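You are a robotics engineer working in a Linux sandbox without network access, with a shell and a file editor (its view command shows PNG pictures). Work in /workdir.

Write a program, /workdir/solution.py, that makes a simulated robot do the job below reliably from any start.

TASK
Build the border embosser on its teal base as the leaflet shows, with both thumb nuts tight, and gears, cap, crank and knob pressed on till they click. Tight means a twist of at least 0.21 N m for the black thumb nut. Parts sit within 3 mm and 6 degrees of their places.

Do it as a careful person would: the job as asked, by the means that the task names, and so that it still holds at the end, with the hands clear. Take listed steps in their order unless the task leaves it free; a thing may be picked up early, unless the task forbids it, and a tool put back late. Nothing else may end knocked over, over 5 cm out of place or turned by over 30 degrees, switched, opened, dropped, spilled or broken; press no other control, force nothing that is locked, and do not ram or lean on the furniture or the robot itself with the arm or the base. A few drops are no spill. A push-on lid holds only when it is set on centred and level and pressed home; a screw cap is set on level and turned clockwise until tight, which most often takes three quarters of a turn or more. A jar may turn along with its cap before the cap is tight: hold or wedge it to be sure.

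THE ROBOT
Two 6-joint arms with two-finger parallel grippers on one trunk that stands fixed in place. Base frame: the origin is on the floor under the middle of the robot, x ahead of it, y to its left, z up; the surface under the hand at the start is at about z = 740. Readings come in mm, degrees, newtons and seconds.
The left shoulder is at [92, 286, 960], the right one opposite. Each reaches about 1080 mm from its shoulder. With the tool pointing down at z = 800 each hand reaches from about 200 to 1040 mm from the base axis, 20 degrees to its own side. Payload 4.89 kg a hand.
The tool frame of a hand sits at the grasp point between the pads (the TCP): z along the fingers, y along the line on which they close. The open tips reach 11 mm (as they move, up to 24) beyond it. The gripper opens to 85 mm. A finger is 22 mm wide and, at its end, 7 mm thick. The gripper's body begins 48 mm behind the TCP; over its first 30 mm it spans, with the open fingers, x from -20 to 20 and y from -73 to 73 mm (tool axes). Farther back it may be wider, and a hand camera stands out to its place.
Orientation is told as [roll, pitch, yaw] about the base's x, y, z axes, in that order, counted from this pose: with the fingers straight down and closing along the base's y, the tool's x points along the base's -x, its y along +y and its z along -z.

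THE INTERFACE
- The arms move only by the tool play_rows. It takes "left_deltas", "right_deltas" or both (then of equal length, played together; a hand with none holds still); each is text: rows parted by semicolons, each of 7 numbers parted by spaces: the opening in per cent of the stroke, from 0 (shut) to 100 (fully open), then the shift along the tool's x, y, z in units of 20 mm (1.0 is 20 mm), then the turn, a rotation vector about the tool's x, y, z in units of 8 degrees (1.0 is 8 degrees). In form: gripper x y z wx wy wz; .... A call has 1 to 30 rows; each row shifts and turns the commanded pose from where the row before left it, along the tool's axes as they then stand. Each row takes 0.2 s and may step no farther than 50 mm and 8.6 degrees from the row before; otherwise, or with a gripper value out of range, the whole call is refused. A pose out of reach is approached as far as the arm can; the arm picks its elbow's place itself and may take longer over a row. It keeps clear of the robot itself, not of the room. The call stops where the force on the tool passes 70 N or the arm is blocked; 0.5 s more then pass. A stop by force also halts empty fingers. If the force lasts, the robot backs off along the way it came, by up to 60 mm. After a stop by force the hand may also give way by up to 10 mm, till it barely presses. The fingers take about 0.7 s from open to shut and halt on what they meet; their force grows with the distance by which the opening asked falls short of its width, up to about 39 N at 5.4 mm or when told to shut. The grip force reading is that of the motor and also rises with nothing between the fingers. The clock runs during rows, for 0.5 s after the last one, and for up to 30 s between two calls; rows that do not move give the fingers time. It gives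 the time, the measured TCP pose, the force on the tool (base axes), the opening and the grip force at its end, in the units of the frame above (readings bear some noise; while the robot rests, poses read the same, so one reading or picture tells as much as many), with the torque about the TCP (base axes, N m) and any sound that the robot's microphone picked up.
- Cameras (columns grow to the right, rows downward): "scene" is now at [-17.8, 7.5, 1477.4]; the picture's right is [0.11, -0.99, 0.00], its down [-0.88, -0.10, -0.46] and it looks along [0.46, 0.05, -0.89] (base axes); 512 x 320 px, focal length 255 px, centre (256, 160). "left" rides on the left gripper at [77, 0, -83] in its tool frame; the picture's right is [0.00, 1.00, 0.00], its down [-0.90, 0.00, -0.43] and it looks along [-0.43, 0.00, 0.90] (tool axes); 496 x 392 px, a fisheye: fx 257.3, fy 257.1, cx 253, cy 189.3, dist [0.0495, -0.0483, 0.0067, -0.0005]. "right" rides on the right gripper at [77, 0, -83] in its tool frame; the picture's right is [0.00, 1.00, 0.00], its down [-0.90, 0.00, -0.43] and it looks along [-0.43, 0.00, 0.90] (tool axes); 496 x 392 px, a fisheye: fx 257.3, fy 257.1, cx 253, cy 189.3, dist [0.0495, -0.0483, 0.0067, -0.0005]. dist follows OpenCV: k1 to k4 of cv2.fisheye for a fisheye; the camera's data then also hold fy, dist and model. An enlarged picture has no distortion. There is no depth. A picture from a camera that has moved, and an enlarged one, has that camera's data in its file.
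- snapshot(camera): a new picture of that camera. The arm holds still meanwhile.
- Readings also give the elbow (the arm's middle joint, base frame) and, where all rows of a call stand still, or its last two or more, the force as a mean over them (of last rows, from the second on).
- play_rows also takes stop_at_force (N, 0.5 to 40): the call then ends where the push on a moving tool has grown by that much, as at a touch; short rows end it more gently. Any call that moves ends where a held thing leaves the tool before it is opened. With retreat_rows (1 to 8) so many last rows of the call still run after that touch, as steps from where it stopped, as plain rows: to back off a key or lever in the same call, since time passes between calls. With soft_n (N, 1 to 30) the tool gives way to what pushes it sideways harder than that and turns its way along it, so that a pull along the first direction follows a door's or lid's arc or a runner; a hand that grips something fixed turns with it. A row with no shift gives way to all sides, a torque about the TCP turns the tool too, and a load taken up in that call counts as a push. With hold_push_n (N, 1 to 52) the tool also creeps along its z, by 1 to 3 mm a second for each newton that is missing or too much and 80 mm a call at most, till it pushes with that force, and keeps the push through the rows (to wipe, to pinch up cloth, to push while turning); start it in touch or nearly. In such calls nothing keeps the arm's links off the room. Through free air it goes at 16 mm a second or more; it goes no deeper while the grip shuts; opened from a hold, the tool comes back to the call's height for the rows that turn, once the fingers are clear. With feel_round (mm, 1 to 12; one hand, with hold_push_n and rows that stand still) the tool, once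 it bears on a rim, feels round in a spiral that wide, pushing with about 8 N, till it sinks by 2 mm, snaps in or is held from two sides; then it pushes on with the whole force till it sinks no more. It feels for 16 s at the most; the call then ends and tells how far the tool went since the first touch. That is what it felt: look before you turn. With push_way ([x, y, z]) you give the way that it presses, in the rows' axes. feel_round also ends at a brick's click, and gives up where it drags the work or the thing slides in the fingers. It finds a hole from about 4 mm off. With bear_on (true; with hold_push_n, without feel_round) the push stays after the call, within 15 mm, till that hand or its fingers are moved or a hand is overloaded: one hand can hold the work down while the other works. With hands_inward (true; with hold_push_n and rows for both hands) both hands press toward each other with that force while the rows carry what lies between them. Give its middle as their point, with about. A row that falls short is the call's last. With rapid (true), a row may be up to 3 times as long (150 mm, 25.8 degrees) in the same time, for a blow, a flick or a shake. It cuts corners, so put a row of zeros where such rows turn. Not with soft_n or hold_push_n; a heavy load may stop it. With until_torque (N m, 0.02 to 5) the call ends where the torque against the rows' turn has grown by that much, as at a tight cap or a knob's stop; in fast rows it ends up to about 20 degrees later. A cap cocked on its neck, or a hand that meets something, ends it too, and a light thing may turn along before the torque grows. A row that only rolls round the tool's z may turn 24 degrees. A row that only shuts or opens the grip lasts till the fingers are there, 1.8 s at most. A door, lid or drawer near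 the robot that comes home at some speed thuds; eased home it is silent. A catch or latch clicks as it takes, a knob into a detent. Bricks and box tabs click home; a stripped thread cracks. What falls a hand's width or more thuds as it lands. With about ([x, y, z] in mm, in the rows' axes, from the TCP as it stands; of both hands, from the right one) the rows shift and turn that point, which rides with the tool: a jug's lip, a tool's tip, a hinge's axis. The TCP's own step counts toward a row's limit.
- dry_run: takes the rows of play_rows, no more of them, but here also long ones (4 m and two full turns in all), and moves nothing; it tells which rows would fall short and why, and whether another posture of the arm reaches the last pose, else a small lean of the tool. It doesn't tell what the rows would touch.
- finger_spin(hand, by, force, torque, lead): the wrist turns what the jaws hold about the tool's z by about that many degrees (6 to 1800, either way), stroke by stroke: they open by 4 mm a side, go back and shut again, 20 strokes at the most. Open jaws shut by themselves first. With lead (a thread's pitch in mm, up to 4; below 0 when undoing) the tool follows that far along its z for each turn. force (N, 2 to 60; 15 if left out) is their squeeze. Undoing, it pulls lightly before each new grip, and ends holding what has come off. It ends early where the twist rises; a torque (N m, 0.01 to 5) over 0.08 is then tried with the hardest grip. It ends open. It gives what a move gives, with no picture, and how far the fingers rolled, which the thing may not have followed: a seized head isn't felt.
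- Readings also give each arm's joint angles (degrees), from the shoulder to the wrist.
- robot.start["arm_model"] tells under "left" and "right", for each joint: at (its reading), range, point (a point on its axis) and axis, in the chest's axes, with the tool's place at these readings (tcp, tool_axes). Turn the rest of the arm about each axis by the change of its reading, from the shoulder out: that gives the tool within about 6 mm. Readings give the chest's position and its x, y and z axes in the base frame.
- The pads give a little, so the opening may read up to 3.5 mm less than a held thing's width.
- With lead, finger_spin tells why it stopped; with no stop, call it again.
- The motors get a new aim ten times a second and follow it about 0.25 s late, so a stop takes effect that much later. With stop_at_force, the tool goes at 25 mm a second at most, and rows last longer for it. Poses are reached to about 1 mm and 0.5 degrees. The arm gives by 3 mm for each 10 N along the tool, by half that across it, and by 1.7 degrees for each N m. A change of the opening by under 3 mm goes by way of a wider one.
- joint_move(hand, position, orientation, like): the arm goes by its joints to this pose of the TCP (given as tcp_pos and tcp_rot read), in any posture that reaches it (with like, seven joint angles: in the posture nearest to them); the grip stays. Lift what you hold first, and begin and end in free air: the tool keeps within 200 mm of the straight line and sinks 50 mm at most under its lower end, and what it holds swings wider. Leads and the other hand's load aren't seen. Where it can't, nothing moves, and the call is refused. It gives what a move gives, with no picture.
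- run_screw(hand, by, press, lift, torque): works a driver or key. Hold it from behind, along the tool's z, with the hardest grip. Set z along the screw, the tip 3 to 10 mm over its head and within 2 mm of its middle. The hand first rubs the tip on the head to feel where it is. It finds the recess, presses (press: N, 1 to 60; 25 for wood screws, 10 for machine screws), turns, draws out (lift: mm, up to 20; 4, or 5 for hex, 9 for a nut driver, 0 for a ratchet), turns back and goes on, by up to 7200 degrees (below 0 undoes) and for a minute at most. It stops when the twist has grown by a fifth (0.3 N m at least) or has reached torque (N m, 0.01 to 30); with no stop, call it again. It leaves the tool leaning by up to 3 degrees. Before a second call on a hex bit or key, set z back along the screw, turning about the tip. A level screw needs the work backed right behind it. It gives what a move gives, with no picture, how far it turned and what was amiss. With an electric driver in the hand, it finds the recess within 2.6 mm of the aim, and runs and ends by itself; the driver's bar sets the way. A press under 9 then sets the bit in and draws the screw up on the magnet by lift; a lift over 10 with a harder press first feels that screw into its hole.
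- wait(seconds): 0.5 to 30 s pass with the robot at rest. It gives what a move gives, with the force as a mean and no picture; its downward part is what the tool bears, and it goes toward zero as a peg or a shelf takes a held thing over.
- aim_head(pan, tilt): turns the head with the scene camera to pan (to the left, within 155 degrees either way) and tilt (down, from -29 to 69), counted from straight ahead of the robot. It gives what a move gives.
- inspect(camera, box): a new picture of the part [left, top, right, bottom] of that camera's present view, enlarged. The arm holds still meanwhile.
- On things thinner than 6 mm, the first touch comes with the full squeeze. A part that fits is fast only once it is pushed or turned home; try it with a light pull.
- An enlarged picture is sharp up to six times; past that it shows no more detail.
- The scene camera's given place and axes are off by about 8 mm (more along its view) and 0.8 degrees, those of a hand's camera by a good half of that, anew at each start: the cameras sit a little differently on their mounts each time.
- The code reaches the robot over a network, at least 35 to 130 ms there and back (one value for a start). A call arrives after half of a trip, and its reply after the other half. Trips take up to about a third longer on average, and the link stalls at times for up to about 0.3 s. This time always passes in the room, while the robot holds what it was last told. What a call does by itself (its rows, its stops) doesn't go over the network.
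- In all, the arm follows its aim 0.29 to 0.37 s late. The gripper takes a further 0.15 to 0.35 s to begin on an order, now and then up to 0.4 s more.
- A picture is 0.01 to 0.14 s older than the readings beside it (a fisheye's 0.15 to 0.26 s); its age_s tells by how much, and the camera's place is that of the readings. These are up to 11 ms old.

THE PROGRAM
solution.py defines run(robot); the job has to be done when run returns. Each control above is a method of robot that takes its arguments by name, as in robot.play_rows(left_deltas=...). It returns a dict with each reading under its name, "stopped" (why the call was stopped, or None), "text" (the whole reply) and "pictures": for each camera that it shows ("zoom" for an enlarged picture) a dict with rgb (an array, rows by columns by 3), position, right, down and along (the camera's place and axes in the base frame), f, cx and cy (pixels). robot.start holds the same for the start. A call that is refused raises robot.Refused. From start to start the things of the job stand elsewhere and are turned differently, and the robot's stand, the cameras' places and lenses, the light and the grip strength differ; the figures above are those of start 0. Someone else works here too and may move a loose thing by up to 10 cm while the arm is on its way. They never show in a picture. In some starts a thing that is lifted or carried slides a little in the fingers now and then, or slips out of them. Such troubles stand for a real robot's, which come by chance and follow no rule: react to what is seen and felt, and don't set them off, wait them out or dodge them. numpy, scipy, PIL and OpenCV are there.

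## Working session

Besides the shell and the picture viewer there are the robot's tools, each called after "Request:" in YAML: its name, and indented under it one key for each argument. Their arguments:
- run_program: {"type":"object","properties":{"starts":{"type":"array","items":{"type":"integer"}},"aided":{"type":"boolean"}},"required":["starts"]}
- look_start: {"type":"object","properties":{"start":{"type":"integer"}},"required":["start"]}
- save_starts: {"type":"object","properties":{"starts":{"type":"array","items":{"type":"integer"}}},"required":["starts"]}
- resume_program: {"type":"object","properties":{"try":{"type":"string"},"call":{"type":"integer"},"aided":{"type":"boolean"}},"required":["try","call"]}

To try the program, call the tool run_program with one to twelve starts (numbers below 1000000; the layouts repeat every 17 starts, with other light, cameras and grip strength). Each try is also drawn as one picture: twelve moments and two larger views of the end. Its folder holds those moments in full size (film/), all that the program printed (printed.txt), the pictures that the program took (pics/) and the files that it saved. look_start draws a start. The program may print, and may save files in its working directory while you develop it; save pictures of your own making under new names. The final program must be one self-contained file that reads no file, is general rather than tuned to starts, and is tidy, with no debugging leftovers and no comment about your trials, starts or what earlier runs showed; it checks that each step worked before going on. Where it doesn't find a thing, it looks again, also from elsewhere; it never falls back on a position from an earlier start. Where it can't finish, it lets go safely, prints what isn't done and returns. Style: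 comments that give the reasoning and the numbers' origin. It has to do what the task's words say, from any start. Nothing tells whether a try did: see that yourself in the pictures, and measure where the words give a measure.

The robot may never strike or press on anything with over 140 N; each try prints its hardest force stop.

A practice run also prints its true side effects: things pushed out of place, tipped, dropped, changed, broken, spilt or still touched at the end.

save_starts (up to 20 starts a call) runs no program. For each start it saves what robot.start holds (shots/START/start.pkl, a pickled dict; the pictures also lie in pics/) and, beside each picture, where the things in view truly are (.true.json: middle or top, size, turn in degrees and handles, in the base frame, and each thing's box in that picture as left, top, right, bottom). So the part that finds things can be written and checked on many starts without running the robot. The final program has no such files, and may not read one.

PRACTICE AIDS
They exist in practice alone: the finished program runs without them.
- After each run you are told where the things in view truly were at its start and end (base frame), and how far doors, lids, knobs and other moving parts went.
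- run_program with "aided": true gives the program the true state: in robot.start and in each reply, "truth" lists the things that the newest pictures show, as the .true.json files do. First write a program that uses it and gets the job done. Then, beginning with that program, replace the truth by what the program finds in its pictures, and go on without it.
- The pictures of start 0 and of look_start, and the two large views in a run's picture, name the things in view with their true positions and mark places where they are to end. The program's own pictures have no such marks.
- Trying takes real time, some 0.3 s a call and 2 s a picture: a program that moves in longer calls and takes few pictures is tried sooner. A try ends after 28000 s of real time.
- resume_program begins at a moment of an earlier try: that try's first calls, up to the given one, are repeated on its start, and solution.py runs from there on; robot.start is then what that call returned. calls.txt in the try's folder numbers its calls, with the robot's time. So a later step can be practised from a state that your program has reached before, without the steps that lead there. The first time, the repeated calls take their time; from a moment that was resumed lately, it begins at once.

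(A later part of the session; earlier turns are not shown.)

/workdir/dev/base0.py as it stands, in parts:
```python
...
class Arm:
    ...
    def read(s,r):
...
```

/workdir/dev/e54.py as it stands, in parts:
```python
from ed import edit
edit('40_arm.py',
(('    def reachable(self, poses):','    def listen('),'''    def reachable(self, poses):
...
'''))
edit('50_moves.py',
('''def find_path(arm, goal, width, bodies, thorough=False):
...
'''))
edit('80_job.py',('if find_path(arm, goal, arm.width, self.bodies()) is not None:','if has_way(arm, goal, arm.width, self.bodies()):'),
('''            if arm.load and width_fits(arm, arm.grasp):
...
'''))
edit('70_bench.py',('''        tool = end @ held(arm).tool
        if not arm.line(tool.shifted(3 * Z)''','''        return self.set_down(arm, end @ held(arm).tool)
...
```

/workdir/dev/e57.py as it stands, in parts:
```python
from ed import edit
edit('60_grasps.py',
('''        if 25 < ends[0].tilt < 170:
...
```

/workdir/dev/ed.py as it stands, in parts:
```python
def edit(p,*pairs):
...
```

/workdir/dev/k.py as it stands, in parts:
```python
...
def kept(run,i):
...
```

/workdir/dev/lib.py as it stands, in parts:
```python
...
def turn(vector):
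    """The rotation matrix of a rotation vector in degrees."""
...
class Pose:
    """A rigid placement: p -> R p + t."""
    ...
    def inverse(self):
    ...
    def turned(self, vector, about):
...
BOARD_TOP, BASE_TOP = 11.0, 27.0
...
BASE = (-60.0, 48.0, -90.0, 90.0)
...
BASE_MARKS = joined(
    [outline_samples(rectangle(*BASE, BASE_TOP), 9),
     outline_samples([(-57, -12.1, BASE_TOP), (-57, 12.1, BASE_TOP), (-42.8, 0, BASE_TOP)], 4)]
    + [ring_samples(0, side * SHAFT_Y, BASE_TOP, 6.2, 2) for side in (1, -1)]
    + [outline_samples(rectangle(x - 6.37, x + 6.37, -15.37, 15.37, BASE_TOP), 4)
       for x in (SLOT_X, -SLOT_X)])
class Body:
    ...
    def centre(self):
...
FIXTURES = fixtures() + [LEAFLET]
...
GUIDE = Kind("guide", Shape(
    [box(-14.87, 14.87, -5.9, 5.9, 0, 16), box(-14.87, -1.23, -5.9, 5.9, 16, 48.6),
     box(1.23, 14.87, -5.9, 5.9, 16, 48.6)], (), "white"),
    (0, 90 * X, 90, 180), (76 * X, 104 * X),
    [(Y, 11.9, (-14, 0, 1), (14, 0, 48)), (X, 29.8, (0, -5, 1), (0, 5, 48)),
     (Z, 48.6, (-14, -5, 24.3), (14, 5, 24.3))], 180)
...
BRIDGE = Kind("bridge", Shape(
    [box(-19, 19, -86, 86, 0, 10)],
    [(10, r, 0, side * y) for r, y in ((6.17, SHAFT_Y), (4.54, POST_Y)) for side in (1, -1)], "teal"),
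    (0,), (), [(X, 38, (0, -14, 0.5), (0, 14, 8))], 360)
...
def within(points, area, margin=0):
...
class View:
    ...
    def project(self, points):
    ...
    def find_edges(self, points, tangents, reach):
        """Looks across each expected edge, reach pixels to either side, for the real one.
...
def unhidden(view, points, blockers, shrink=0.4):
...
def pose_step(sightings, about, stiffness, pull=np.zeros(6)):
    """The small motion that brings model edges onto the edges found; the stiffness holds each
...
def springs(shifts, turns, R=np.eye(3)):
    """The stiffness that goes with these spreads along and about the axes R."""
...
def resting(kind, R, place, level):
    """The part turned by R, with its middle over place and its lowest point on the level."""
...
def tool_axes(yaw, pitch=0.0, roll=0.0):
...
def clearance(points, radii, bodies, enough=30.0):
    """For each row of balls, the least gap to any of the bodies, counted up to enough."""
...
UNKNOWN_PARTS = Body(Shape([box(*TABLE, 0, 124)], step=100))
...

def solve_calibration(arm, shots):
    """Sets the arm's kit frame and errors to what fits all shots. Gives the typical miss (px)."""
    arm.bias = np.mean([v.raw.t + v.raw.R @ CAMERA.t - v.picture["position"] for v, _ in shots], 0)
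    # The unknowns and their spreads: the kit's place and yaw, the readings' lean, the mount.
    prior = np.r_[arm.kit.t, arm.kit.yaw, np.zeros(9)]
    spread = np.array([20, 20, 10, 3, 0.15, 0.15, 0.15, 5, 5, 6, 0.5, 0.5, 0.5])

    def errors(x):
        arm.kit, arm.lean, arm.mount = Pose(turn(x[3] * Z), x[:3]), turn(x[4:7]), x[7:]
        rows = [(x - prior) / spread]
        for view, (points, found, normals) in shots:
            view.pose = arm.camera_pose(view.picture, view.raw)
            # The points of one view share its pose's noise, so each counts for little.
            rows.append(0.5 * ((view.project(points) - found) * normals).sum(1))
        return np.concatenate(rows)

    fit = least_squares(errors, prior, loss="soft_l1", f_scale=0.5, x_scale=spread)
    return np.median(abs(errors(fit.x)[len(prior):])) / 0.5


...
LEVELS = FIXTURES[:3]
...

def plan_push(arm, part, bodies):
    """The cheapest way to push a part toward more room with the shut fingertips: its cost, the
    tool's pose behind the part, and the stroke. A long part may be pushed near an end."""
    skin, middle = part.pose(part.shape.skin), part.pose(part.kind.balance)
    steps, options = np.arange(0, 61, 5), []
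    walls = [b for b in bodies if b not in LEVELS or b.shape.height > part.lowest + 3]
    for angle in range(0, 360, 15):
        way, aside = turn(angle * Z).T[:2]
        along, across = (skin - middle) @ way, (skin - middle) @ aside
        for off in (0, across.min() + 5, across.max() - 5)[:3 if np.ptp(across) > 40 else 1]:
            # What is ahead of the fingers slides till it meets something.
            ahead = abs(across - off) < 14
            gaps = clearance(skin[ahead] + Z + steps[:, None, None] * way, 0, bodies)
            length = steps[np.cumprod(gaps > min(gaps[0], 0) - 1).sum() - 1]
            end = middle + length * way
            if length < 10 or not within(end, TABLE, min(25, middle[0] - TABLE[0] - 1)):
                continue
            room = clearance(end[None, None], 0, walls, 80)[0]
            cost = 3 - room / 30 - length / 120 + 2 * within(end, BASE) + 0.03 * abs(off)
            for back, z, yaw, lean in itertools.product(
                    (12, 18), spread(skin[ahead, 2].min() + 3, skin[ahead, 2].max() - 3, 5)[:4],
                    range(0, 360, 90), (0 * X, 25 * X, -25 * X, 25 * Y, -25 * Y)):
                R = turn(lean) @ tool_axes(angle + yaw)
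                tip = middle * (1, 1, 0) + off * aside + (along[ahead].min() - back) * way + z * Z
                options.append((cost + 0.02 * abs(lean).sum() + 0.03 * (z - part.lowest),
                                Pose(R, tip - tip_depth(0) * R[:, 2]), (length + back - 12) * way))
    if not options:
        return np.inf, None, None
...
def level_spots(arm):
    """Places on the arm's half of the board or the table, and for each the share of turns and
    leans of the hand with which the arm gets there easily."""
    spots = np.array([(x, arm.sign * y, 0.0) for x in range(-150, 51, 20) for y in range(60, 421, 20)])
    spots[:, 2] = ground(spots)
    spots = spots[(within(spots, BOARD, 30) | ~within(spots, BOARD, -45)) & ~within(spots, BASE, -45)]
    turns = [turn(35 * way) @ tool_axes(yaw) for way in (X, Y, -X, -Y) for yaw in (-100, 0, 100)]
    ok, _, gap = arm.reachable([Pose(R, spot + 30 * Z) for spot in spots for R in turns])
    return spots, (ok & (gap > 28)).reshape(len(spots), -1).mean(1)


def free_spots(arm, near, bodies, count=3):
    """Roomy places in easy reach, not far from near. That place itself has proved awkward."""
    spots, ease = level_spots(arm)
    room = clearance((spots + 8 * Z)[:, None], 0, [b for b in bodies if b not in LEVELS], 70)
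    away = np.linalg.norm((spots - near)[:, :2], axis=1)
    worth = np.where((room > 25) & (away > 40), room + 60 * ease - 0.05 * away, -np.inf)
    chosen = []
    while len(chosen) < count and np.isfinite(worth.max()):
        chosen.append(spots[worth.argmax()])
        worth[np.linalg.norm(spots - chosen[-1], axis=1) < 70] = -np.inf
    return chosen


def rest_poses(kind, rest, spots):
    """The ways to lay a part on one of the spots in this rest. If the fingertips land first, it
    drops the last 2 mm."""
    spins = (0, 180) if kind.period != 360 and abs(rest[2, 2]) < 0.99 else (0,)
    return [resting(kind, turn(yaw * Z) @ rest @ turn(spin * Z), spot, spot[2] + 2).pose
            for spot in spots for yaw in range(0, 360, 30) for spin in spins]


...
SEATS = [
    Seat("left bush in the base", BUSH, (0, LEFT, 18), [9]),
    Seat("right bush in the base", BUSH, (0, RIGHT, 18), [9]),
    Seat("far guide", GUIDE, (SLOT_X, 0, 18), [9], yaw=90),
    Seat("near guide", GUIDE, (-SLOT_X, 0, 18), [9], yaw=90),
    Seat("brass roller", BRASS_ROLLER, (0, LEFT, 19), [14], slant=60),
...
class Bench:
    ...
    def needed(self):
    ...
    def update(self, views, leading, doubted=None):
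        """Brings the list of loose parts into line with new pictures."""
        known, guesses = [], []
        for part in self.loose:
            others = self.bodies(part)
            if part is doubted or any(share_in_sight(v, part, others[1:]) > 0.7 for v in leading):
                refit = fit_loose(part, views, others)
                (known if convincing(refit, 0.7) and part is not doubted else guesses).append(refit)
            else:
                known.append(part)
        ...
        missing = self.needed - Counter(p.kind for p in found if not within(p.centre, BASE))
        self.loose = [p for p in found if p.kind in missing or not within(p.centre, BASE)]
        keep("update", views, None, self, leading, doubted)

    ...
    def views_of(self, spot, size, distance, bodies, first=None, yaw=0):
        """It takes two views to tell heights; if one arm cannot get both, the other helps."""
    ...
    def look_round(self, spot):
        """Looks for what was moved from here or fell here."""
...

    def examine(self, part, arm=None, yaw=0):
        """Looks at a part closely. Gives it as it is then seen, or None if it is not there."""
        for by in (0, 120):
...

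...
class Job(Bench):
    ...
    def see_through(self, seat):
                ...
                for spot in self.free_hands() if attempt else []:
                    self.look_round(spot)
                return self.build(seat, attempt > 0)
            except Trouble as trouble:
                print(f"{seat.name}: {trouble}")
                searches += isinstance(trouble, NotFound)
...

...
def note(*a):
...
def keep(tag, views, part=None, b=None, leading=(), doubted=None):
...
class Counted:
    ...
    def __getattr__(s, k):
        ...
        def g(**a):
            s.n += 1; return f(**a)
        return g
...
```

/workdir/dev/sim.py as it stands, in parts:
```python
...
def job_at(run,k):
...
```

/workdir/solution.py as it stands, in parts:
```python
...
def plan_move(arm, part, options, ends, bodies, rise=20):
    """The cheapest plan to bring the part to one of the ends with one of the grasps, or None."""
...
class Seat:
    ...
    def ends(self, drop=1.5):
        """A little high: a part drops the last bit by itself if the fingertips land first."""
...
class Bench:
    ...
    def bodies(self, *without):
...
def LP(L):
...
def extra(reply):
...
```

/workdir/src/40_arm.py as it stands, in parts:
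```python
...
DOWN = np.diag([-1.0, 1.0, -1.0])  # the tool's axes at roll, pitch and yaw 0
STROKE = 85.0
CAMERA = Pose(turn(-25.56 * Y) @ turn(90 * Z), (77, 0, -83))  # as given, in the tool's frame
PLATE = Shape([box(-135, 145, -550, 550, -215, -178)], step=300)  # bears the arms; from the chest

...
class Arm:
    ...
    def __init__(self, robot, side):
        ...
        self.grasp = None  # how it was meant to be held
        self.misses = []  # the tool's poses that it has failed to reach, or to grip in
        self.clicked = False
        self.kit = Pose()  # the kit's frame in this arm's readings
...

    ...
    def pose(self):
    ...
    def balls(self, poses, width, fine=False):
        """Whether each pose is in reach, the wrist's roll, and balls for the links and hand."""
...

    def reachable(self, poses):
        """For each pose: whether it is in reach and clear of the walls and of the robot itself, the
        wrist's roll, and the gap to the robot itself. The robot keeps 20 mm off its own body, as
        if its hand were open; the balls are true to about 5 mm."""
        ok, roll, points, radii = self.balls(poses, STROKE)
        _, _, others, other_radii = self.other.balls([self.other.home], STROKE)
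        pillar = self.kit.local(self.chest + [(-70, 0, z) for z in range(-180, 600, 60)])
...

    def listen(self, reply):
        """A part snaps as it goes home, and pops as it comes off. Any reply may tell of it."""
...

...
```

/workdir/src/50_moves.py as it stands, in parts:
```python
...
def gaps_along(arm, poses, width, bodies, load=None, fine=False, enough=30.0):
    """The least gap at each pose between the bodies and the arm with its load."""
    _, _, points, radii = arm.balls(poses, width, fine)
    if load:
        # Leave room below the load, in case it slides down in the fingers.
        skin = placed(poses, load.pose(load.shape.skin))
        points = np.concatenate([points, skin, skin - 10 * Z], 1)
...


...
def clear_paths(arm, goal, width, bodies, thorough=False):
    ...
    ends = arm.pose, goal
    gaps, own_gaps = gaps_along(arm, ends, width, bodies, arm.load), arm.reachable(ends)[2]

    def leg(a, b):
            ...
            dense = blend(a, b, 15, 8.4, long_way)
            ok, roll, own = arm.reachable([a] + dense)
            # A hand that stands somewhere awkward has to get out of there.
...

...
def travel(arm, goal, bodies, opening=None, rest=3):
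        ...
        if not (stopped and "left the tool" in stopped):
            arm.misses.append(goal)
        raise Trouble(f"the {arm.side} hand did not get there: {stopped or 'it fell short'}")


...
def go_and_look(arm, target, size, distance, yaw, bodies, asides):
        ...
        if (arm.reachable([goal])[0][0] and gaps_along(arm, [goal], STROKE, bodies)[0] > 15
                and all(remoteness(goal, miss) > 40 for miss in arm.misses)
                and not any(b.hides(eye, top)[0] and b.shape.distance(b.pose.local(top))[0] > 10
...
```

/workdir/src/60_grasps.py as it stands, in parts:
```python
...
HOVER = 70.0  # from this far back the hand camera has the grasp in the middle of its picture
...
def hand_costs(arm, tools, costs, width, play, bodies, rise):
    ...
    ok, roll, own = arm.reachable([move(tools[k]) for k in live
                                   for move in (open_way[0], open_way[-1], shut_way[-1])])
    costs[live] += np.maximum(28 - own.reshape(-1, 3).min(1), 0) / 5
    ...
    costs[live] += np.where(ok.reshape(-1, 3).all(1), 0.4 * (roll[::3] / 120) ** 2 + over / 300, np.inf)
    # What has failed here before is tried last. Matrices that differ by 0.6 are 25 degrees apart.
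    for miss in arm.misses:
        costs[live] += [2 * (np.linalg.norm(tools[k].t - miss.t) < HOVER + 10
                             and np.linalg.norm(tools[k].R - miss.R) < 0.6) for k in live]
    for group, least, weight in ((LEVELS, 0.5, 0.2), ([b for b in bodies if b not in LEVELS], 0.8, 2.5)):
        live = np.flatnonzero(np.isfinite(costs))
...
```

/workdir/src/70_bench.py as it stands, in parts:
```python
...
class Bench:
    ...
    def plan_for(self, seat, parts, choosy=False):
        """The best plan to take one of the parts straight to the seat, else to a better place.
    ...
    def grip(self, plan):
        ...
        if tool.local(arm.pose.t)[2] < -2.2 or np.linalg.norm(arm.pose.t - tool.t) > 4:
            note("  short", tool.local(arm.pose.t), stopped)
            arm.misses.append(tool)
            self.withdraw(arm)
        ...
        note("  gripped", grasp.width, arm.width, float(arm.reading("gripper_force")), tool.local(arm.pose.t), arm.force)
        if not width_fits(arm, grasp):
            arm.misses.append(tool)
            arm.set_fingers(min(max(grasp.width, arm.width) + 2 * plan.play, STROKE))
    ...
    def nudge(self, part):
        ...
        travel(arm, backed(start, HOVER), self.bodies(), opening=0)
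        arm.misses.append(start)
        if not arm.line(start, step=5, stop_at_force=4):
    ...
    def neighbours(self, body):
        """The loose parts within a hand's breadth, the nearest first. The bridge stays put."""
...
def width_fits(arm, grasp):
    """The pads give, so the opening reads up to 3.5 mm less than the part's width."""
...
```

```bash
cd /workdir; export OMP_NUM_THREADS=1; cat > dev/e1.py <<'EOF'
from ed import edit
edit('40_arm.py',
 ('''        self.misses = []  # the tool's poses that it has failed to reach, or to grip in
''','''        self.misses = []  # the tool's poses that it has failed in, each with what a new try costs
'''),
 ('''    def reachable(self, poses):
        """For each pose: whether it is in reach and clear of the walls and of the robot itself, the
        wrist's roll, and the gap to the robot itself. The robot keeps 20 mm off its own body, as
        if its hand were open; the balls are true to about 5 mm."""
        ok, roll, points, radii = self.balls(poses, STROKE)
''','''    def reachable(self, poses, width=STROKE):
        """For each pose: whether it is in reach and clear of the walls and of the robot itself, the
        wrist's roll, and the gap to the robot itself. The robot keeps 20 mm off its own body; the
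        balls are true to about 5 mm."""
        ok, roll, points, radii = self.balls(poses, width)
'''),
 ('''    def listen(self, reply):''','''    def missed(self, pose, stopped=None):
        """A pose that has failed is tried last; one in which a link met something, never."""
        self.misses.append((pose, np.inf if stopped and "blocked" in stopped else 2.0))

    def listen(self, reply):'''))
edit('50_moves.py',
 ('''    _, _, points, radii = arm.balls(poses, width, fine)
    if load:''','''    _, _, points, radii = arm.balls(poses, width, fine)
    # The robot feels nothing with its links, and their housings bulge beyond the balls.
    radii[:LINK_BALLS] += 25
    if load:'''),
 ('arm.reachable(ends)[2]','arm.reachable(ends, width)[2]'),
 ('arm.reachable([a] + dense)','arm.reachable([a] + dense, width)'),
 ('arm.misses.append(goal)','arm.missed(goal, stopped)'),
 ('for miss in arm.misses)','for miss, _ in arm.misses)'))
edit('40_arm.py',('STROKE = 85.0\n','STROKE = 85.0\nLINK_BALLS = 25  # so many of the balls that cover an arm lie behind its hand\n'))
edit('60_grasps.py',
 ('''                                   for move in (open_way[0], open_way[-1], shut_way[-1])])''',
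  '''                                   for move in (open_way[0], open_way[-1], shut_way[-1])],
                                  width + 2 * play)'''),
 ('''    # What has failed here before is tried last. Matrices that differ by 0.6 are 25 degrees apart.
    for miss in arm.misses:
        costs[live] += [2 * (np.linalg.norm(tools[k].t - miss.t) < HOVER + 10
                             and np.linalg.norm(tools[k].R - miss.R) < 0.6) for k in live]
''','''    # Matrices that differ by 0.6 are 25 degrees apart.
    for (miss, cost), k in itertools.product(arm.misses, live):
        if (np.linalg.norm(tools[k].t - miss.t) < HOVER + 10
                and np.linalg.norm(tools[k].R - miss.R) < 0.6):
            costs[k] += cost
'''))
edit('70_bench.py',
 ('''stopped)
            arm.misses.append(tool)''','''stopped)
            arm.missed(tool, stopped)'''),
 ('''        if not width_fits(arm, grasp):
            arm.misses.append(tool)''','''        if not width_fits(arm, grasp):
            arm.missed(tool)'''),
 ('arm.misses.append(tool)','arm.missed(tool)'),
 ('arm.misses.append(start)','arm.missed(start)'))
EOF
cd dev; python e1.py; cd ..; ./build.sh dev/r1.py; cd dev; cat > t59.py <<'EOF'
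from sim import *
def show(pl): print(pl and (pl.arm.side,pl.direct,pl.grasp.width,pl.grasp.slant,pl.play,round(pl.cost,2),(pl.start@pl.grasp.tool).t))
b=job_at('024_start113',3); s=SEATS[3]
g=[p for p in b.loose if p.kind is GUIDE]; show(b.plan_for(s,g,True))
b=job_at('024_start114',8); s=SEATS[8]
g=[p for p in b.loose if p.kind is BRIDGE]; show(b.plan_for(s,g,True))
print([(p.kind.name,p.centre.round(),round(p.pose.tilt)) for p in b.neighbours(g[0])])
tag,vs,p=kept('024_start114',55); print(tag,p.pose.t,p.pose.yaw)
print(len(s.grasps),sorted((round(x.cost,2),*x.tool.t.round(1)) for x in s.grasps)[:12])
EOF
python t59.py
```

```text
('left', False, 11.9, 30, 5, np.float64(5.02), array([-220.86, -233.29,   56.12]))
('right', True, 38, 0, 5, np.float64(1.16), array([-130. ,    0. ,   45.2]))
[('orange gear', array([-206., -142.,    8.]), 0), ('bush', array([-226.,   42.,    7.]), 180)]
hover [-129.75    0.23   19.7 ] -0.0036255496028484106
60 [(np.float64(0.34), np.float64(0.0), np.float64(0.0), np.float64(19.7)), (np.float64(0.34), np.float64(0.0), np.float64(0.0), np.float64(19.7)), (np.float64(0.34), np.float64(0.0), np.float64(0.0), np.float64(20.7)), (np.float64(0.34), np.float64(0.0), np.float64(0.0), np.float64(20.7)), (np.float64(0.34), np.float64(0.0), np.float64(0.0), np.float64(21.7)), (np.float64(0.34), np.float64(0.0), np.float64(0.0), np.float64(21.7)), (np.float64(0.34), np.float64(0.0), np.float64(0.0), np.float64(22.7)), (np.float64(0.34), np.float64(0.0), np.float64(0.0), np.float64(22.7)), (np.float64(0.35), np.float64(0.0), np.float64(0.0), np.float64(23.7)), (np.float64(0.35), np.float64(0.0), np.float64(0.0), np.float64(23.7)), (np.float64(0.36), np.float64(0.0), np.float64(0.0), np.float64(24.7)), (np.float64(0.36), np.float64(0.0), np.float64(0.0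), np.float64(24.7))]
```

```bash
cd /workdir/dev; export OMP_NUM_THREADS=1; cat k.py | head -30; cat > t59.py <<'EOF'
from sim import *
def show(pl): print(pl and (pl.arm.side,pl.direct,pl.grasp.width,pl.grasp.slant,pl.play,round(pl.cost,2),(pl.start@pl.grasp.tool).t))
b=job_at('024_start114',8); s=SEATS[8]
tag,vs,p=kept('024_start114',54); b.loose=LP(kept.extra['loose'])
g=[p for p in b.loose if p.kind is BRIDGE]; print(g[0].pose.t,g[0].pose.R); show(b.plan_for(s,g,True))
print([(p.kind.name,p.centre.round(),round(p.pose.tilt)) for p in b.neighbours(g[0])])
for a in b.arms: show(plan_move(a,g[0],s.grasps,s.ends(),b.bodies(g[0]),s.entry+6))
print([(p.kind.name,p.centre.round(),round(p.pose.tilt)) for p in b.loose])
EOF
python t59.py; grep -n "hover\|plan" ../runs/024_start114/solution.py | head -0; diff <(sed -n '/^def plan_move/,/^def plan_push/p' ../runs/024_start114/solution.py) <(sed -n '/^def plan_move/,/^def plan_push/p' ../solution.py)
```

```text
"""k.py run idx... : kept views with overlay"""
from geo import *
def kept(run,i):
    f=glob.glob(f'/workdir/runs/{run}/k{int(i):03d}_*.pkl')[0]; tag,vs,p,*r=pickle.load(open(f,'rb')); kept.extra=r and r[0]
    return tag,[unpack(v) for v in vs],p and LP([p])[0]
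if __name__=='__main__':
    ims=[]
    for a in sys.argv[1:]:
        if '_' in a: run=a; continue
        tag,vs,p=kept(run,a)
        for v in vs:
            im=draw(v,[p] if p else LP(kept.extra['loose']) if kept.extra else [],1); im=cv2.resize(im,(400,400),interpolation=cv2.INTER_AREA) if im.shape[0]==im.shape[1] else cv2.resize(cv2.copyMakeBorder(im,0,max(im.shape)-im.shape[0],0,max(im.shape)-im.shape[1],0),(400,400)); cv2.putText(im,f'{a} {tag}',(3,12),0,.45,(255,0,0)); ims.append(im)
    mont(ims,'/workdir/tmp/s.png',4,1)
[-129.92   -0.15   19.76] [[ 1.    0.    0.01]
 [-0.    1.    0.  ]
 [-0.01 -0.    1.  ]]
('right', False, 38, 15, 5, np.float64(3.57), array([-129.78,   23.51,   43.62]))
[('crank', array([-155.,  -30.,   23.]), 18), ('crank', array([-66., -39.,  17.]), 97), ('orange gear', array([-206., -142.,    8.]), 0), ('bush', array([-226.,   42.,    8.]), 180)]
None
None
[('yellow gear', array([126., 313.,   8.]), 0), ('bush', array([-226.,   42.,    8.]), 180), ('orange gear', array([-206., -142.,    8.]), 0), ('knob', array([-205.,  336.,   17.]), 0), ('thumb nut', array([-22., 283.,  20.]), 0), ('thumb nut', array([ -81., -337.,   14.]), 90), ('bush', array([ -1., 118.,  18.]), 2), ('cap', array([-92., 314.,  17.]), 0), ('crank', array([ -21., -193.,   25.]), 19), ('bridge', array([-130.,   -0.,   25.]), 0), ('crank', array([-155.,  -30.,   23.]), 18), ('crank', array([-66., -39.,  17.]), 97)]
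```

```bash
cd /workdir/dev; export OMP_NUM_THREADS=1; python k.py 024_start114 54; python - <<'EOF'
from sim import *
kept('024_start114',54)
for p in LP(kept.extra['loose']): print(p.kind.name,p.centre.round(),round(p.pose.tilt),round(p.sharp,2),round(p.coloured,2),round(p.score))
EOF
sed -n '/^def judge/,$p' ../src/30_fit.py
```

```text
yellow gear [126. 313.   8.] 0 0.9 0.87 200
bush [-226.   42.    8.] 180 0.87 0.79 133
orange gear [-206. -142.    8.] 0 0.81 0.86 193
knob [-205.  336.   17.] 0 0.91 0.89 115
thumb nut [-22. 283.  20.] 0 0.85 0.89 122
thumb nut [ -81. -337.   14.] 90 0.78 0.98 98
bush [ -1. 118.  18.] 2 0.93 0.83 53
cap [-92. 314.  17.] 0 0.87 0.82 60
crank [ -21. -193.   25.] 19 0.76 0.99 235
bridge [-130.   -0.   25.] 0 0.98 0.92 1244
crank [-155.  -30.   23.] 18 0.46 0.9 42
crank [-66. -39.  17.] 97 0.48 0.85 68
def judge(part, views, others):
    """Sets the part's score, the share of its edges that are found (sharp), and the shares of
    its faces that have its colour (coloured) and differ from what is behind (distinct)."""
    scores, found, length, faces = [], 0, 1e-6, []
    for view in views:
        blockers = in_the_way(view, part, others)
        points, tangents = seen_edges(view, part, blockers)
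        if len(points) < 8:
            continue
        size = view.pixel_size(part.centre)
        edges, normals, contrast = view.find_edges(points, tangents, max(1.5, 0.8 / size))
        miss = ((edges - view.project(points)) * normals).sum(1) / max(1.0, 0.45 / size)
        support = np.exp(-0.5 * miss ** 2) * np.clip((contrast - 1.5) / 5, 0, 1)
        lengths = edge_lengths(view, part, points, tangents)
        x, y = np.rint(view.project(points)).astype(int).T
        lengths[view.board_rim[y, x] & (abs(tangents[:, :2]).max(1) > 0.96)] *= 0.15
        score = (support - MISSING_EDGE) @ lengths
        found, length = found + support @ lengths, length + lengths.sum()
        points, colours, area = seen_faces(view, part, blockers)
        for colour in set(colours):
            x, y = (view.project(points[colours == colour]) / 2).astype(int).T
            evidence = view.speaks_for(colour)[y, x].astype(float)
            score += evidence.sum() * area / AREA_PER_EDGE
            faces.append(evidence)
        scores.append(score)
    part.score = sum(scores) / max(len(scores), 1)
    part.edge_score = (found - MISSING_EDGE * length) / max(len(scores), 1)
    faces = np.concatenate(faces + [[-1]])
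    part.sharp, part.coloured, part.distinct = found / length, (faces > -0.5).mean(), (faces > 0.4).mean()
    return part


def pose_step(sightings, about, stiffness, pull=np.zeros(6)):
    """The small motion that brings model edges onto the edges found; the stiffness holds each
    of its shifts and turns near pull."""
    rows, misses, scales = [], [], []
    for view, reach, points, found, normals, contrast in sightings:
        use = contrast > 3
        points, found, normals = points[use], found[use], normals[use]
        q = view.pose.local(points)
        slope = np.column_stack([normals, -(normals * q[:, :2]).sum(1) / q[:, 2]])
        slope = (slope * view.f / q[:, 2:]) @ view.pose.R.T
        rows.append(np.hstack([slope, np.radians(np.cross(points - about, slope))]))
        misses.append(((found - view.project(points)) * normals).sum(1))
        scales.append(max(0.5, reach / 3) * np.sqrt(1 + 8 / contrast[use]))
    rows, misses, scales = map(np.concatenate, (rows, misses, scales))
    step = np.zeros(6)
    for leniency in (4, 2, 2, 2):
        # Neighbouring points err alike, hence the small weight; far-off ones count less still.
        weights = 0.25 / scales ** 2 / (1 + ((misses - rows @ step) / (leniency * scales)) ** 2) ** 2
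        step = np.linalg.solve(rows.T * weights @ rows + stiffness,
                               rows.T @ (weights * misses) + stiffness @ pull)
    return Pose().turned(step[3:], about).shifted(step[:3])


def springs(shifts, turns, R=np.eye(3)):
    """The stiffness that goes with these spreads along and about the axes R."""
    frame = np.kron(np.eye(2), R)
    return frame @ np.diag(1 / np.r_[shifts, turns] ** 2.0) @ frame.T


RESTING = springs((5, 5, 0.1), (0.3, 0.3, 15))
FREE = springs((5, 5, 4), (12, 12, 15))


def fit(part, views, others, stiffness, reaches=(2.5, 1.8, 1.2, 0.8, 0.6), prior=None, pivot=None):
    """The part moved till its edges lie on those of the pictures. The stiffness holds it near
    the prior pose; it acts on the pivot, a point of the part."""
    part, prior = Part(part.kind, part.pose), prior or part.pose
    pivot = part.shape.centre if pivot is None else pivot
    blockers = [in_the_way(view, part, others) for view in views]
    for reach in reaches:
        sightings = []
        for view, near in zip(views, blockers):
            points, tangents = seen_edges(view, part, near)
            pixels = max(1.5, reach / view.pixel_size(part.centre))
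            if len(points) >= 8:
                sightings.append((view, pixels, points, *view.find_edges(points, tangents, pixels)))
        if sightings:
            about = part.pose(pivot)
            pull = np.r_[prior(pivot) - about, turn_vector(prior.R @ part.pose.R.T)]
            part.pose = pose_step(sightings, about, stiffness, pull) @ part.pose
    return judge(part, views, others)


def best_of(parts):
    return max(parts, key=lambda part: part.score)


def share_in_sight(view, part, others):
    points, _ = seen_edges(view, part)
    return unhidden(view, points, in_the_way(view, part, others)).mean()


def resting(kind, R, place, level):
    """The part turned by R, with its middle over place and its lowest point on the level."""
    t = place - R @ kind.shape.centre
    return Part(kind, Pose(R, (t[0], t[1], level - (kind.shape.hull @ R[2]).min())))


def levels_near(part):
    """The heights of what may bear the part: the table, the board or the base."""
    return sorted(set(ground(part.centre + 1.3 * (part.pose(part.shape.hull) - part.centre))))


def on_sight_line(view, pixel, kind, R, level):
    height = resting(kind, R, np.zeros(3), level).centre[2]
    return resting(kind, R, view.on_level(pixel, height), level)


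def misfit(part, others):
    """By how much the part would float or sink into what is round it."""
    gap = clearance(part.pose(part.shape.skin)[None], 0, others)[0]
    return max(abs(gap) - 1, 0)


def fit_loose(part, views, others):
    """Fits a part that lies about. The pictures tell a small part's tilt only to a few degrees,
    so a plain rest on the level is preferred wherever it fits nearly as well."""
    part = fit(part, views, others[1:], FREE)
    options = [part]
    for rest in part.kind.rests:
        R = part.pose.R
        if part.kind.period:
            down = min((rest[2], rest[2] * (-1, -1, 1))[:360 // part.kind.period],
                       key=lambda way: -way @ R[2])
        else:
            down = np.r_[unit(R[2, :2] + 1e-6) * np.hypot(*rest[2, :2]), rest[2, 2]]
        off = angle_between(down, R[2])
        if off < 14:
            R = turn(off * unit(np.cross(R @ down, Z))) @ R
            level = min(levels_near(part), key=lambda z: abs(z - part.lowest))
            options.append(fit(resting(part.kind, R, part.centre, level), views, others[1:],
                               RESTING, (1.2, 0.8, 0.6)))
            options[-1].score += 0.07 * abs(options[-1].score)
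    for option in options:
        option.score -= 6 * misfit(option, others)
    return best_of(options)


def shortlist(guesses):
    """The three best guesses, and the best at each tilt, as the first match tells tilts badly."""
    guesses, tilts = sorted(guesses, key=lambda guess: -guess.score), set()
    for k, guess in enumerate(guesses):
        tilt = tuple(guess.pose.R[2, 1:].round(2))
        if (k < 3 or tilt not in tilts) and guess.score > max(8, 0.6 * guesses[0].score):
            yield guess
        tilts.add(tilt)


def search(kind, view, pixels, views, others):
    """The best ways in which a part of this kind can lie with its middle on one of the pixels."""
    middle, guesses = pixels.mean(0), []
    level = ground(view.on_level(middle, BOARD_TOP))
    for R in kind.orientations:
        totals = agreement(view, on_sight_line(view, middle, kind, R, level), pixels - middle, 1.3)
        guesses.append(on_sight_line(view, pixels[totals.argmax()], kind, R, level))
        guesses[-1].score = totals.max()
    return [fit_loose(on_sight_line(view, view.project(guess.centre), kind, guess.pose.R, level),
                      views, others) for guess in shortlist(guesses) for level in levels_near(guess)]


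def search_bridge(view, views, others):
    """The bridge is too long for the plain search, but it is the only teal thing off the base.
    One of its ends may be out of the picture, so it is laid against each end of the patch."""
    labels, count = ndimage.label(ndimage.binary_opening(view.speaks_for("teal") > 0.5, iterations=2))
    found = []
    for patch, level in itertools.product(range(1, count + 1), (0, BOARD_TOP, BRIDGE_START.t[2])):
        spots = view.on_level(view.grid(2)[labels == patch], level + BRIDGE.shape.height)
        (x, y), sides, angle = cv2.minAreaRect(spots[:, :2].astype(np.float32))
        if min(sides) < 25 or max(sides) < 90:
            continue
        # Its two ends look alike; it is taken to have turned the shorter way.
        R = turn(wrap(angle + 90 * (sides[0] > sides[1]), 180) * Z)
        for side in (1, -1):
            place = (x, y, 0) + side * (BRIDGE.shape.half[0, 1] - max(sides) / 2) * R[:, 1]
            part = fit(resting(BRIDGE, R, place, level), views, others[1:], FREE, (9, 6, 4, 4))
            found.append(fit_loose(part, views, others))
    return found


def search_aloft(kind, views, others):
    """Looks for a part that has fallen on what is built, and so may lie at any height and tilt:
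    round the free spots that show the most of its colour in all views."""
    shape, found = kind.shape, []
    spots = np.array(list(itertools.product(*map(spread, (*BASE[::2], BASE_TOP), (*BASE[1::2], 150),
                                                 (3, 3, 3)))))
    gaps = clearance(spots[:, None], 0, others)
    spots = spots[(gaps > 3) & (gaps < min(shape.reach, 29))]
    worth = np.ones(len(spots))
    for view in views:
        blur = 0.25 * shape.reach / view.pixel_size(spots.mean(0))
        evidence = cv2.GaussianBlur(view.speaks_for(kind.colour), (0, 0), min(blur, 12))
        pixels = view.project(spots)
        seen = view.inside(pixels)
        x, y = (pixels[seen] / 2).astype(int).T
        worth[~seen], worth[seen] = -1, np.minimum(worth[seen], evidence[y, x])
    for _ in range(6):
        spot = spots[worth.argmax()]
        worth[np.linalg.norm(spots - spot, axis=1) < 0.7 * shape.reach] = -1
        guesses = [Part(kind, Pose(R, spot - R @ shape.centre)) for R in kind.orientations]
        moves = 1.5 * np.array(list(itertools.product(range(-4, 5), repeat=3)))
        for guess in guesses:
            totals = sum(agreement(view, guess, view.project(spot + moves) - view.project(spot), 1.3)
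                         for view in views)
            guess.pose, guess.score = guess.pose.shifted(moves[totals.argmax()]), totals.max()
        found += [fit(guess, views, others[1:], FREE) for guess in shortlist(guesses)]
    return [part for part in found if not any(part.overlaps(p) for p in others if p not in FIXTURES)]


def blobs(view, known):
    """The patches of the picture that neither the bare table nor the known bodies explain."""
    pixels = view.grid(2)
    far = (view.eye + 2000 * view.rays(pixels)).reshape(-1, 3)
    edges = cv2.dilate(view.creases[0].astype(np.uint8), np.ones((2, 2)))[::2, ::2]
    rim, (lines, covered) = view.board_rim[::2, ::2], np.zeros((2, *edges.shape), np.uint8)
    for body in FIXTURES[2:-1] + known:
        corners = view.project(body.pose(body.shape.hull)) / 2
        outline = cv2.convexHull(corners.clip(-999, 999).astype(np.int32))
        cv2.polylines(lines, [outline], True, 1, 5)
        if body not in LEVELS:
            cv2.fillConvexPoly(lines, outline, 1)
            if isinstance(body, Part):
                cv2.fillConvexPoly(covered, outline, 1)
                cv2.polylines(covered, [outline], True, 1, 3)
    coloured = np.maximum.reduce([view.speaks_for(c) for c in ("bronze", "yellow", "red", "black", "white")])
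    coloured = cv2.morphologyEx((coloured > 0.5).astype(np.uint8), cv2.MORPH_OPEN, np.ones((4, 4)))
    mask = (edges & ~lines & ~rim | coloured & ~covered) & view.over_table
    mask[view.blockers[0].hides(view.eye, far, -2).reshape(mask.shape)] = 0
    size = 2 * view.pixel_size(view.on_level(view.centre, 0))
    disc = cv2.getStructuringElement(cv2.MORPH_ELLIPSE, (int(8 / size) | 1,) * 2)
    # The board's rim may be what closes a part's outline.
    closed = cv2.morphologyEx(mask, cv2.MORPH_CLOSE, disc) > 0
    solid = ndimage.binary_fill_holes(closed | rim) & (closed | ~rim)
    solid = cv2.morphologyEx(solid.astype(np.uint8), cv2.MORPH_OPEN, disc)
    labels, count = ndimage.label(cv2.dilate(solid, disc))
    # The smallest part, the cap, covers 190 square mm.
    return [labels == k for k in range(1, count + 1) if solid[labels == k].sum() * size ** 2 > 70]


def candidates(kinds, view, views, known):
    """All that the view's unexplained patches could be."""
    found = search_bridge(view, views, FIXTURES + known) if BRIDGE in kinds else []
    for patch in blobs(view, known):
        pixels = view.grid(2)[patch]
        spot = view.on_level(pixels.mean(0), BOARD_TOP)
        seeing = [v for v in views if v.inside(v.project(spot), -20)]
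        size = 2 * view.pixel_size(spot)
        pixels = pixels[(pixels // 2 % round(1.6 / size + 0.01) == 0).all(1)] if size < 1.2 else pixels
        for kind in kinds:
            colour = f"lit {kind.colour}" if kind.colour in ("bronze", "brass") else kind.colour
            plain = kind.colour in ("steel", "white", "bronze", "brass")
            fitting = (view.speaks_for(colour)[patch] > (-0.3 if plain else 0.3)).sum() * size ** 2
            # A part shows at least about a third of its area in its own colour.
            enough = max(250 if colour == "steel" else 60, 0.25 * kind.shape.reach ** 2)
            if fitting > enough and kind is not BRIDGE:
                found += search(kind, view, pixels, seeing, FIXTURES + known)
    return found


def convincing(part, sharp=0.45):
    """Shadows have edges too, and steel's colour: with few edges, a part has to stand out."""
    return (part.sharp > sharp and part.sharp + part.distinct > 0.76 and part.score > 25
            and part.coloured > (0.3 if part.sharp > 0.8 else 0.6))


def find_parts(kinds, leading, views, known, guesses=()):
    """Looks for these kinds in the leading views, and checks them against all views. The best
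    candidates that leave each other room win. Steel and white are much like the table, so they
    are looked for where nothing else was; a second round finds what stood next to something."""
    chosen, found = [], list(guesses)
    for pale in (False, True) * 2:
        sort = [kind for kind in kinds if (kind.colour in ("steel", "white")) == pale]
        found += [p for view in leading for p in candidates(sort, view, views, known + chosen)]
        for part in sorted((p for p in found if p.kind in sort), key=lambda p: -p.score * p.sharp):
            if convincing(part) and not any(part.overlaps(p) for p in known + chosen):
                others = FIXTURES[1:] + [Silhouette(p.shape, p.pose) for p in known + chosen]
                enough = 0.4 if part.kind is BRIDGE else 0.6
                if (max(share_in_sight(v, part, others) for v in views) > enough
                        and convincing(judge(part, views, others))):
                    chosen.append(part)
    return chosen


def find_in_hand(view, tool, tip, load, others, pushed):
    """The part in the hand. The pads hold it across, so it can only slide down between them and
    swivel about the line on which they close. The camera lies in that same plane and tells
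    depth badly, so the plainest account is preferred. Only a part that was pushed can rise."""
    def guess(slide, swivel):
        pose = (tool @ load.pose).shifted(-slide * Z)
        top = np.clip(tool.local(pose(load.shape.hull))[:, 2].min(), tip - 37, tip)
        pads = tool((top + tip) / 2 * Z)
        part = Part(load.kind, pose.turned(swivel * tool.R[:, 1], pads))
        part.pivot = part.pose.local(pads)
        part.score = agreement(view, part, np.zeros((1, 2)), 1.0, view.blockers)[0] * (top < tip - 1)
        return part

    options = []
    slides, swivels = np.arange(-14 if pushed else 2, 36, 2), np.r_[-75:-30:7, -30:31:3, 37:76:7]
    for ways, across, down, swivel, worth in (
            ([(0, 0)], 0.3, 0.3, 0.4, 1),
            (itertools.product(slides, [0]), 0.2, 2, 0.4, 0.94),
            (itertools.product([0], swivels), 0.2, 0.2, 4, 0.92),
            (itertools.product(slides, swivels), 0.3, 3, 5, 0.84)):
        stiffness = springs((across, 0.8, down), (1, swivel, 1), tool.R)
        for part in sorted(itertools.starmap(guess, ways), key=lambda part: -part.score)[:4]:
            part = fit(part, [view], others, stiffness, (1.8, 1.2, 0.8, 0.6), pivot=part.pivot)
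            # Metal mirrors the fingers and the base here, so edges count more than colour.
            part.score = worth * (0.75 * part.edge_score + 0.25 * part.score)
            options.append(part)
    return best_of(options)
```

View /workdir/tmp/s.png

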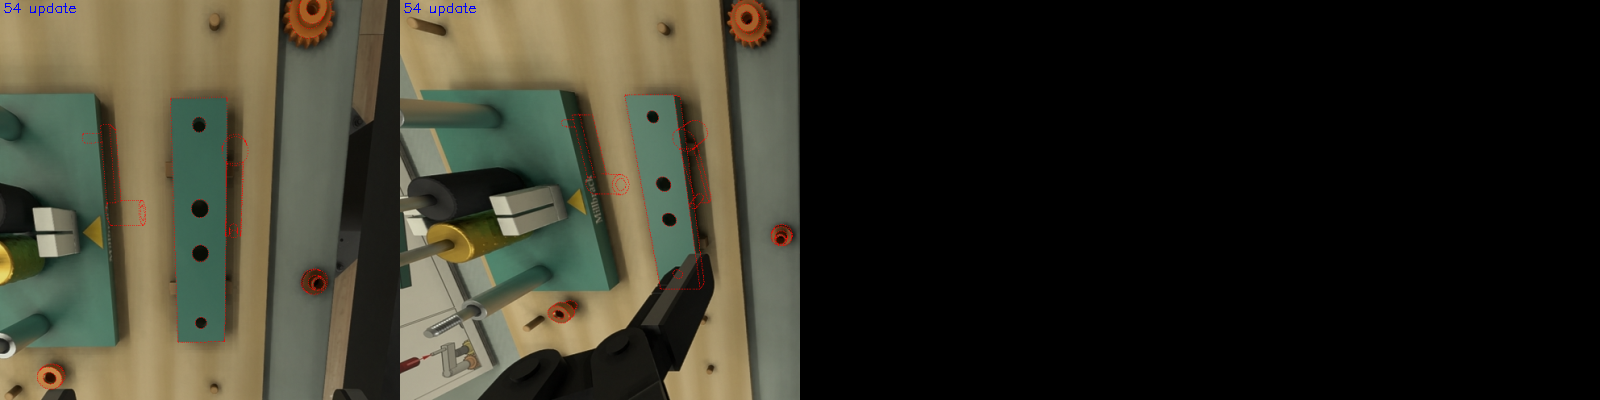

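```bash
cd /workdir; export OMP_NUM_THREADS=1; cat > dev/e1.py <<'EOF'
from ed import edit
edit('70_bench.py',
 ('''        self.loose = [p for p in found if p.kind in missing or not within(p.centre, BASE)]
''','''        found = [p for p in found if p.kind in missing or not within(p.centre, BASE)]
        # So can shadows, so a faint find goes where enough of its kind are seen far better.
        self.loose = [p for p in found if p.sharp > 0.6 or self.needed[p.kind] > sum(
            q.kind is p.kind and q.sharp > p.sharp + 0.15 for q in found)]
'''),
 ('''    def examine(self, part''','''    def check_base(self):
        """The base stands loose on the board. If it has been pushed, the kit's frame goes along."""
        views = self.views_of(BASE_TOP * Z, 215, 330, self.bodies() + [UNKNOWN_PARTS])
        shift = base_shift(views, self.bodies())
        note("base", shift.t, shift.yaw)
        keep("base", views, None, self)
        if np.linalg.norm(shift.t) + abs(shift.yaw) > 1:
            for arm in self.arms:
                arm.kit = arm.kit @ shift
            for part in self.loose:
                part.pose = shift.inverse() @ part.pose

    def examine(self, part'''))
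edit('50_moves.py',
 ('''def solve_calibration(arm''','''def base_shift(views, bodies):
    """How the base has slid and turned. No motion is told unless most of its marks are found."""
    shift, fitting = Pose(), []
    for reach in (12, 10, 7, 5, 3, 2) if views else ():
        points, tangents = shift(BASE_MARKS[0]), BASE_MARKS[1] @ shift.R.T
        sightings, fitting = [], []
        for view in views:
            seen = unhidden(view, points + Z, view.blockers + [b for b in bodies if b not in LEVELS])
            found, normals, contrast = view.find_edges(points[seen], tangents[seen], reach)
            sightings.append((view, reach, points[seen], found, normals, contrast))
            miss = ((view.project(points[seen]) - found) * normals).sum(1)
            fitting += list((abs(miss) < 1.5) & (contrast > 4))
        shift = pose_step(sightings, BASE_TOP * Z, springs((5, 5, 1e-3), (1e-3, 1e-3, 3))) @ shift
    note("  marks", sum(fitting), len(fitting))
    return shift if sum(fitting) > max(0.6 * len(fitting), 40) else Pose()


def solve_calibration(arm'''))
edit('80_job.py',
 ('''                    self.look_round(spot)
''','''                    self.look_round(spot)
                if attempt:
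                    self.check_base()
'''))
edit('60_grasps.py',
 ('''            room = clearance(end[None, None], 0, walls, 80)[0]
            cost = 3 - room / 30 - length / 120 + 2 * within(end, BASE) + 0.03 * abs(off)
''','''            # It must not end where the arms get at it less easily than now.
            now, then = np.maximum(*(ease(a, [middle, end]) for a in (arm, arm.other)))
            if then < min(now, 0.6):
                continue
            room = clearance(end[None, None], 0, walls, 80)[0]
            cost = 6 - 3 * then - room / 30 - length / 120 + 2 * within(end, BASE) + 0.03 * abs(off)
'''),
 ('''def plan_push(arm''','''def ease(arm, spots):
    """For each spot, the share of the hand's turns and leans in which the arm gets there easily."""
    turns = [turn(35 * way) @ tool_axes(yaw) for way in (X, Y, -X, -Y) for yaw in (-100, 0, 100)]
    ok, _, gap = arm.reachable([Pose(R, spot + 30 * Z) for spot in spots for R in turns])
    return (ok & (gap > 28)).reshape(len(spots), -1).mean(1)


def plan_push(arm'''),
 (('''    """Places on the arm's half''','''    spots = np.array([(x, arm'''),'''    """Places on the arm's half of the board or the table, and the ease of each."""
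'''),
 (('''    turns = [turn(35 * way) @ tool_axes(yaw) for way in (X, Y, -X, -Y) for yaw in (-100, 0, 100)]
    ok, _, gap = arm.reachable([Pose(R, spot + 30 * Z) for spot in spots for R in turns])
    return spots,''','''

def free_spots'''),'''    return spots, ease(arm, spots)
'''),
 ('spots, ease = level_spots(arm)','spots, easy = level_spots(arm)'),
 ('room + 60 * ease -','room + 60 * easy -'),
 ('''    return [resting(kind, turn(yaw * Z) @ rest @ turn(spin * Z), spot, spot[2] + 2).pose
            for spot in spots for yaw in range(0, 360, 30) for spin in spins]''',
  '''    # The bridge's ends look alike, so it stays turned about as it came.
    yaws = range(-60, 61, 30) if kind is BRIDGE else range(0, 360, 30)
    return [resting(kind, turn(yaw * Z) @ rest @ turn(spin * Z), spot, spot[2] + 2).pose
            for spot in spots for yaw in yaws for spin in spins]'''))
s=open('/workdir/dev/hook.py').read()
s=s.replace("s.n += 1; return f(**a)","""s.n += 1; r = f(**a); st = r.get('stopped')
            if st and not any(w in st for w in ('changed', 'it sank', 'rose to the')): print('      STOP', s.n, k, {x: y for x, y in a.items() if 'deltas' not in x}, st[:230], flush=True)
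            return r""")
open('/workdir/dev/hook.py','w').write(s)
EOF
cd dev; python e1.py; cd ..; ./build.sh dev/r1.py; grep -n "def unhidden" -A10 src/30_fit.py; grep -n "def in_the_way" -A10 src/30_fit.py; cd dev; cat > t60.py <<'EOF'
from sim import *
import lib
lib.note=lambda *a: print(*a,end=' ')
for run in sys.argv[1:]:
  for f in sorted(glob.glob(f'/workdir/runs/{run}/k*_aloft.pkl')+glob.glob(f'/workdir/runs/{run}/k*_final.pkl')):
    i=int(f.split('/k')[-1][:3]); tag,vs,p=kept(run,i); bodies=FIXTURES+LP(kept.extra['loose'])+LP(kept.extra['built'])
    s=base_shift(vs[-2:],bodies); print(run,i,tag,len(kept.extra['built']),s.t,round(s.yaw,2))
EOF
python t60.py 024_start113 024_start110 024_start111 024_start112 024_start114 024_start115 024_start116 023_start103 023_start104 023_start105
```

```text
41:def unhidden(view, points, blockers, shrink=0.4):
42-    seen = view.inside(view.project(points))
43-    for blocker in blockers:
44-        seen &= ~blocker.hides(view.eye, points, shrink)
45-    return seen
46-
47-
48-def seen_edges(view, body, blockers=None):
49-    points, tangents = body.shape.edges(body.pose.local(view.eye))
50-    points, tangents = body.pose(points), tangents @ body.pose.R.T
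51-    if blockers is None:
29:def in_the_way(view, body, others):
30-    """Those of the others, and of the fingers, that could hide some of the body."""
31-    way = body.centre - view.eye
32-    near = []
33-    for other in others:
34-        share = np.clip((other.centre - view.eye) @ way / (way @ way), 0, 1.2)
35-        off = np.linalg.norm(view.eye + share * way - other.centre)
36-        if other is not body and off < other.shape.reach + body.shape.reach:
37-            near.append(other)
38-    return near + view.blockers
39-
  marks 212 221 024_start113 46 aloft 3 [-0.31 -3.52  0.  ] -0.18
  marks 148 152 024_start110 116 final 18 [-0.03 -0.1  -0.  ] -0.49
  marks 143 147 024_start111 116 final 18 [-0.1   0.05 -0.  ] -0.07
  marks 150 157 024_start112 126 final 18 [-0.11  0.41 -0.  ] -0.25
  marks 143 149 024_start114 128 final 18 [-0.18 -0.04 -0.  ] -0.26
  marks 144 146 024_start115 112 final 18 [-0.5   0.15 -0.  ] 0.12
  marks 138 146 024_start116 133 final 18 [ 0.26 -0.2  -0.  ] -0.21
  marks 141 149 023_start103 104 final 18 [ 0.41 -0.   -0.  ] -0.02
  marks 144 149 023_start104 114 final 18 [-0.28  0.64  0.  ] -0.44
  marks 143 148 023_start105 120 final 18 [ 0.11  0.33 -0.  ] 0.09
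```

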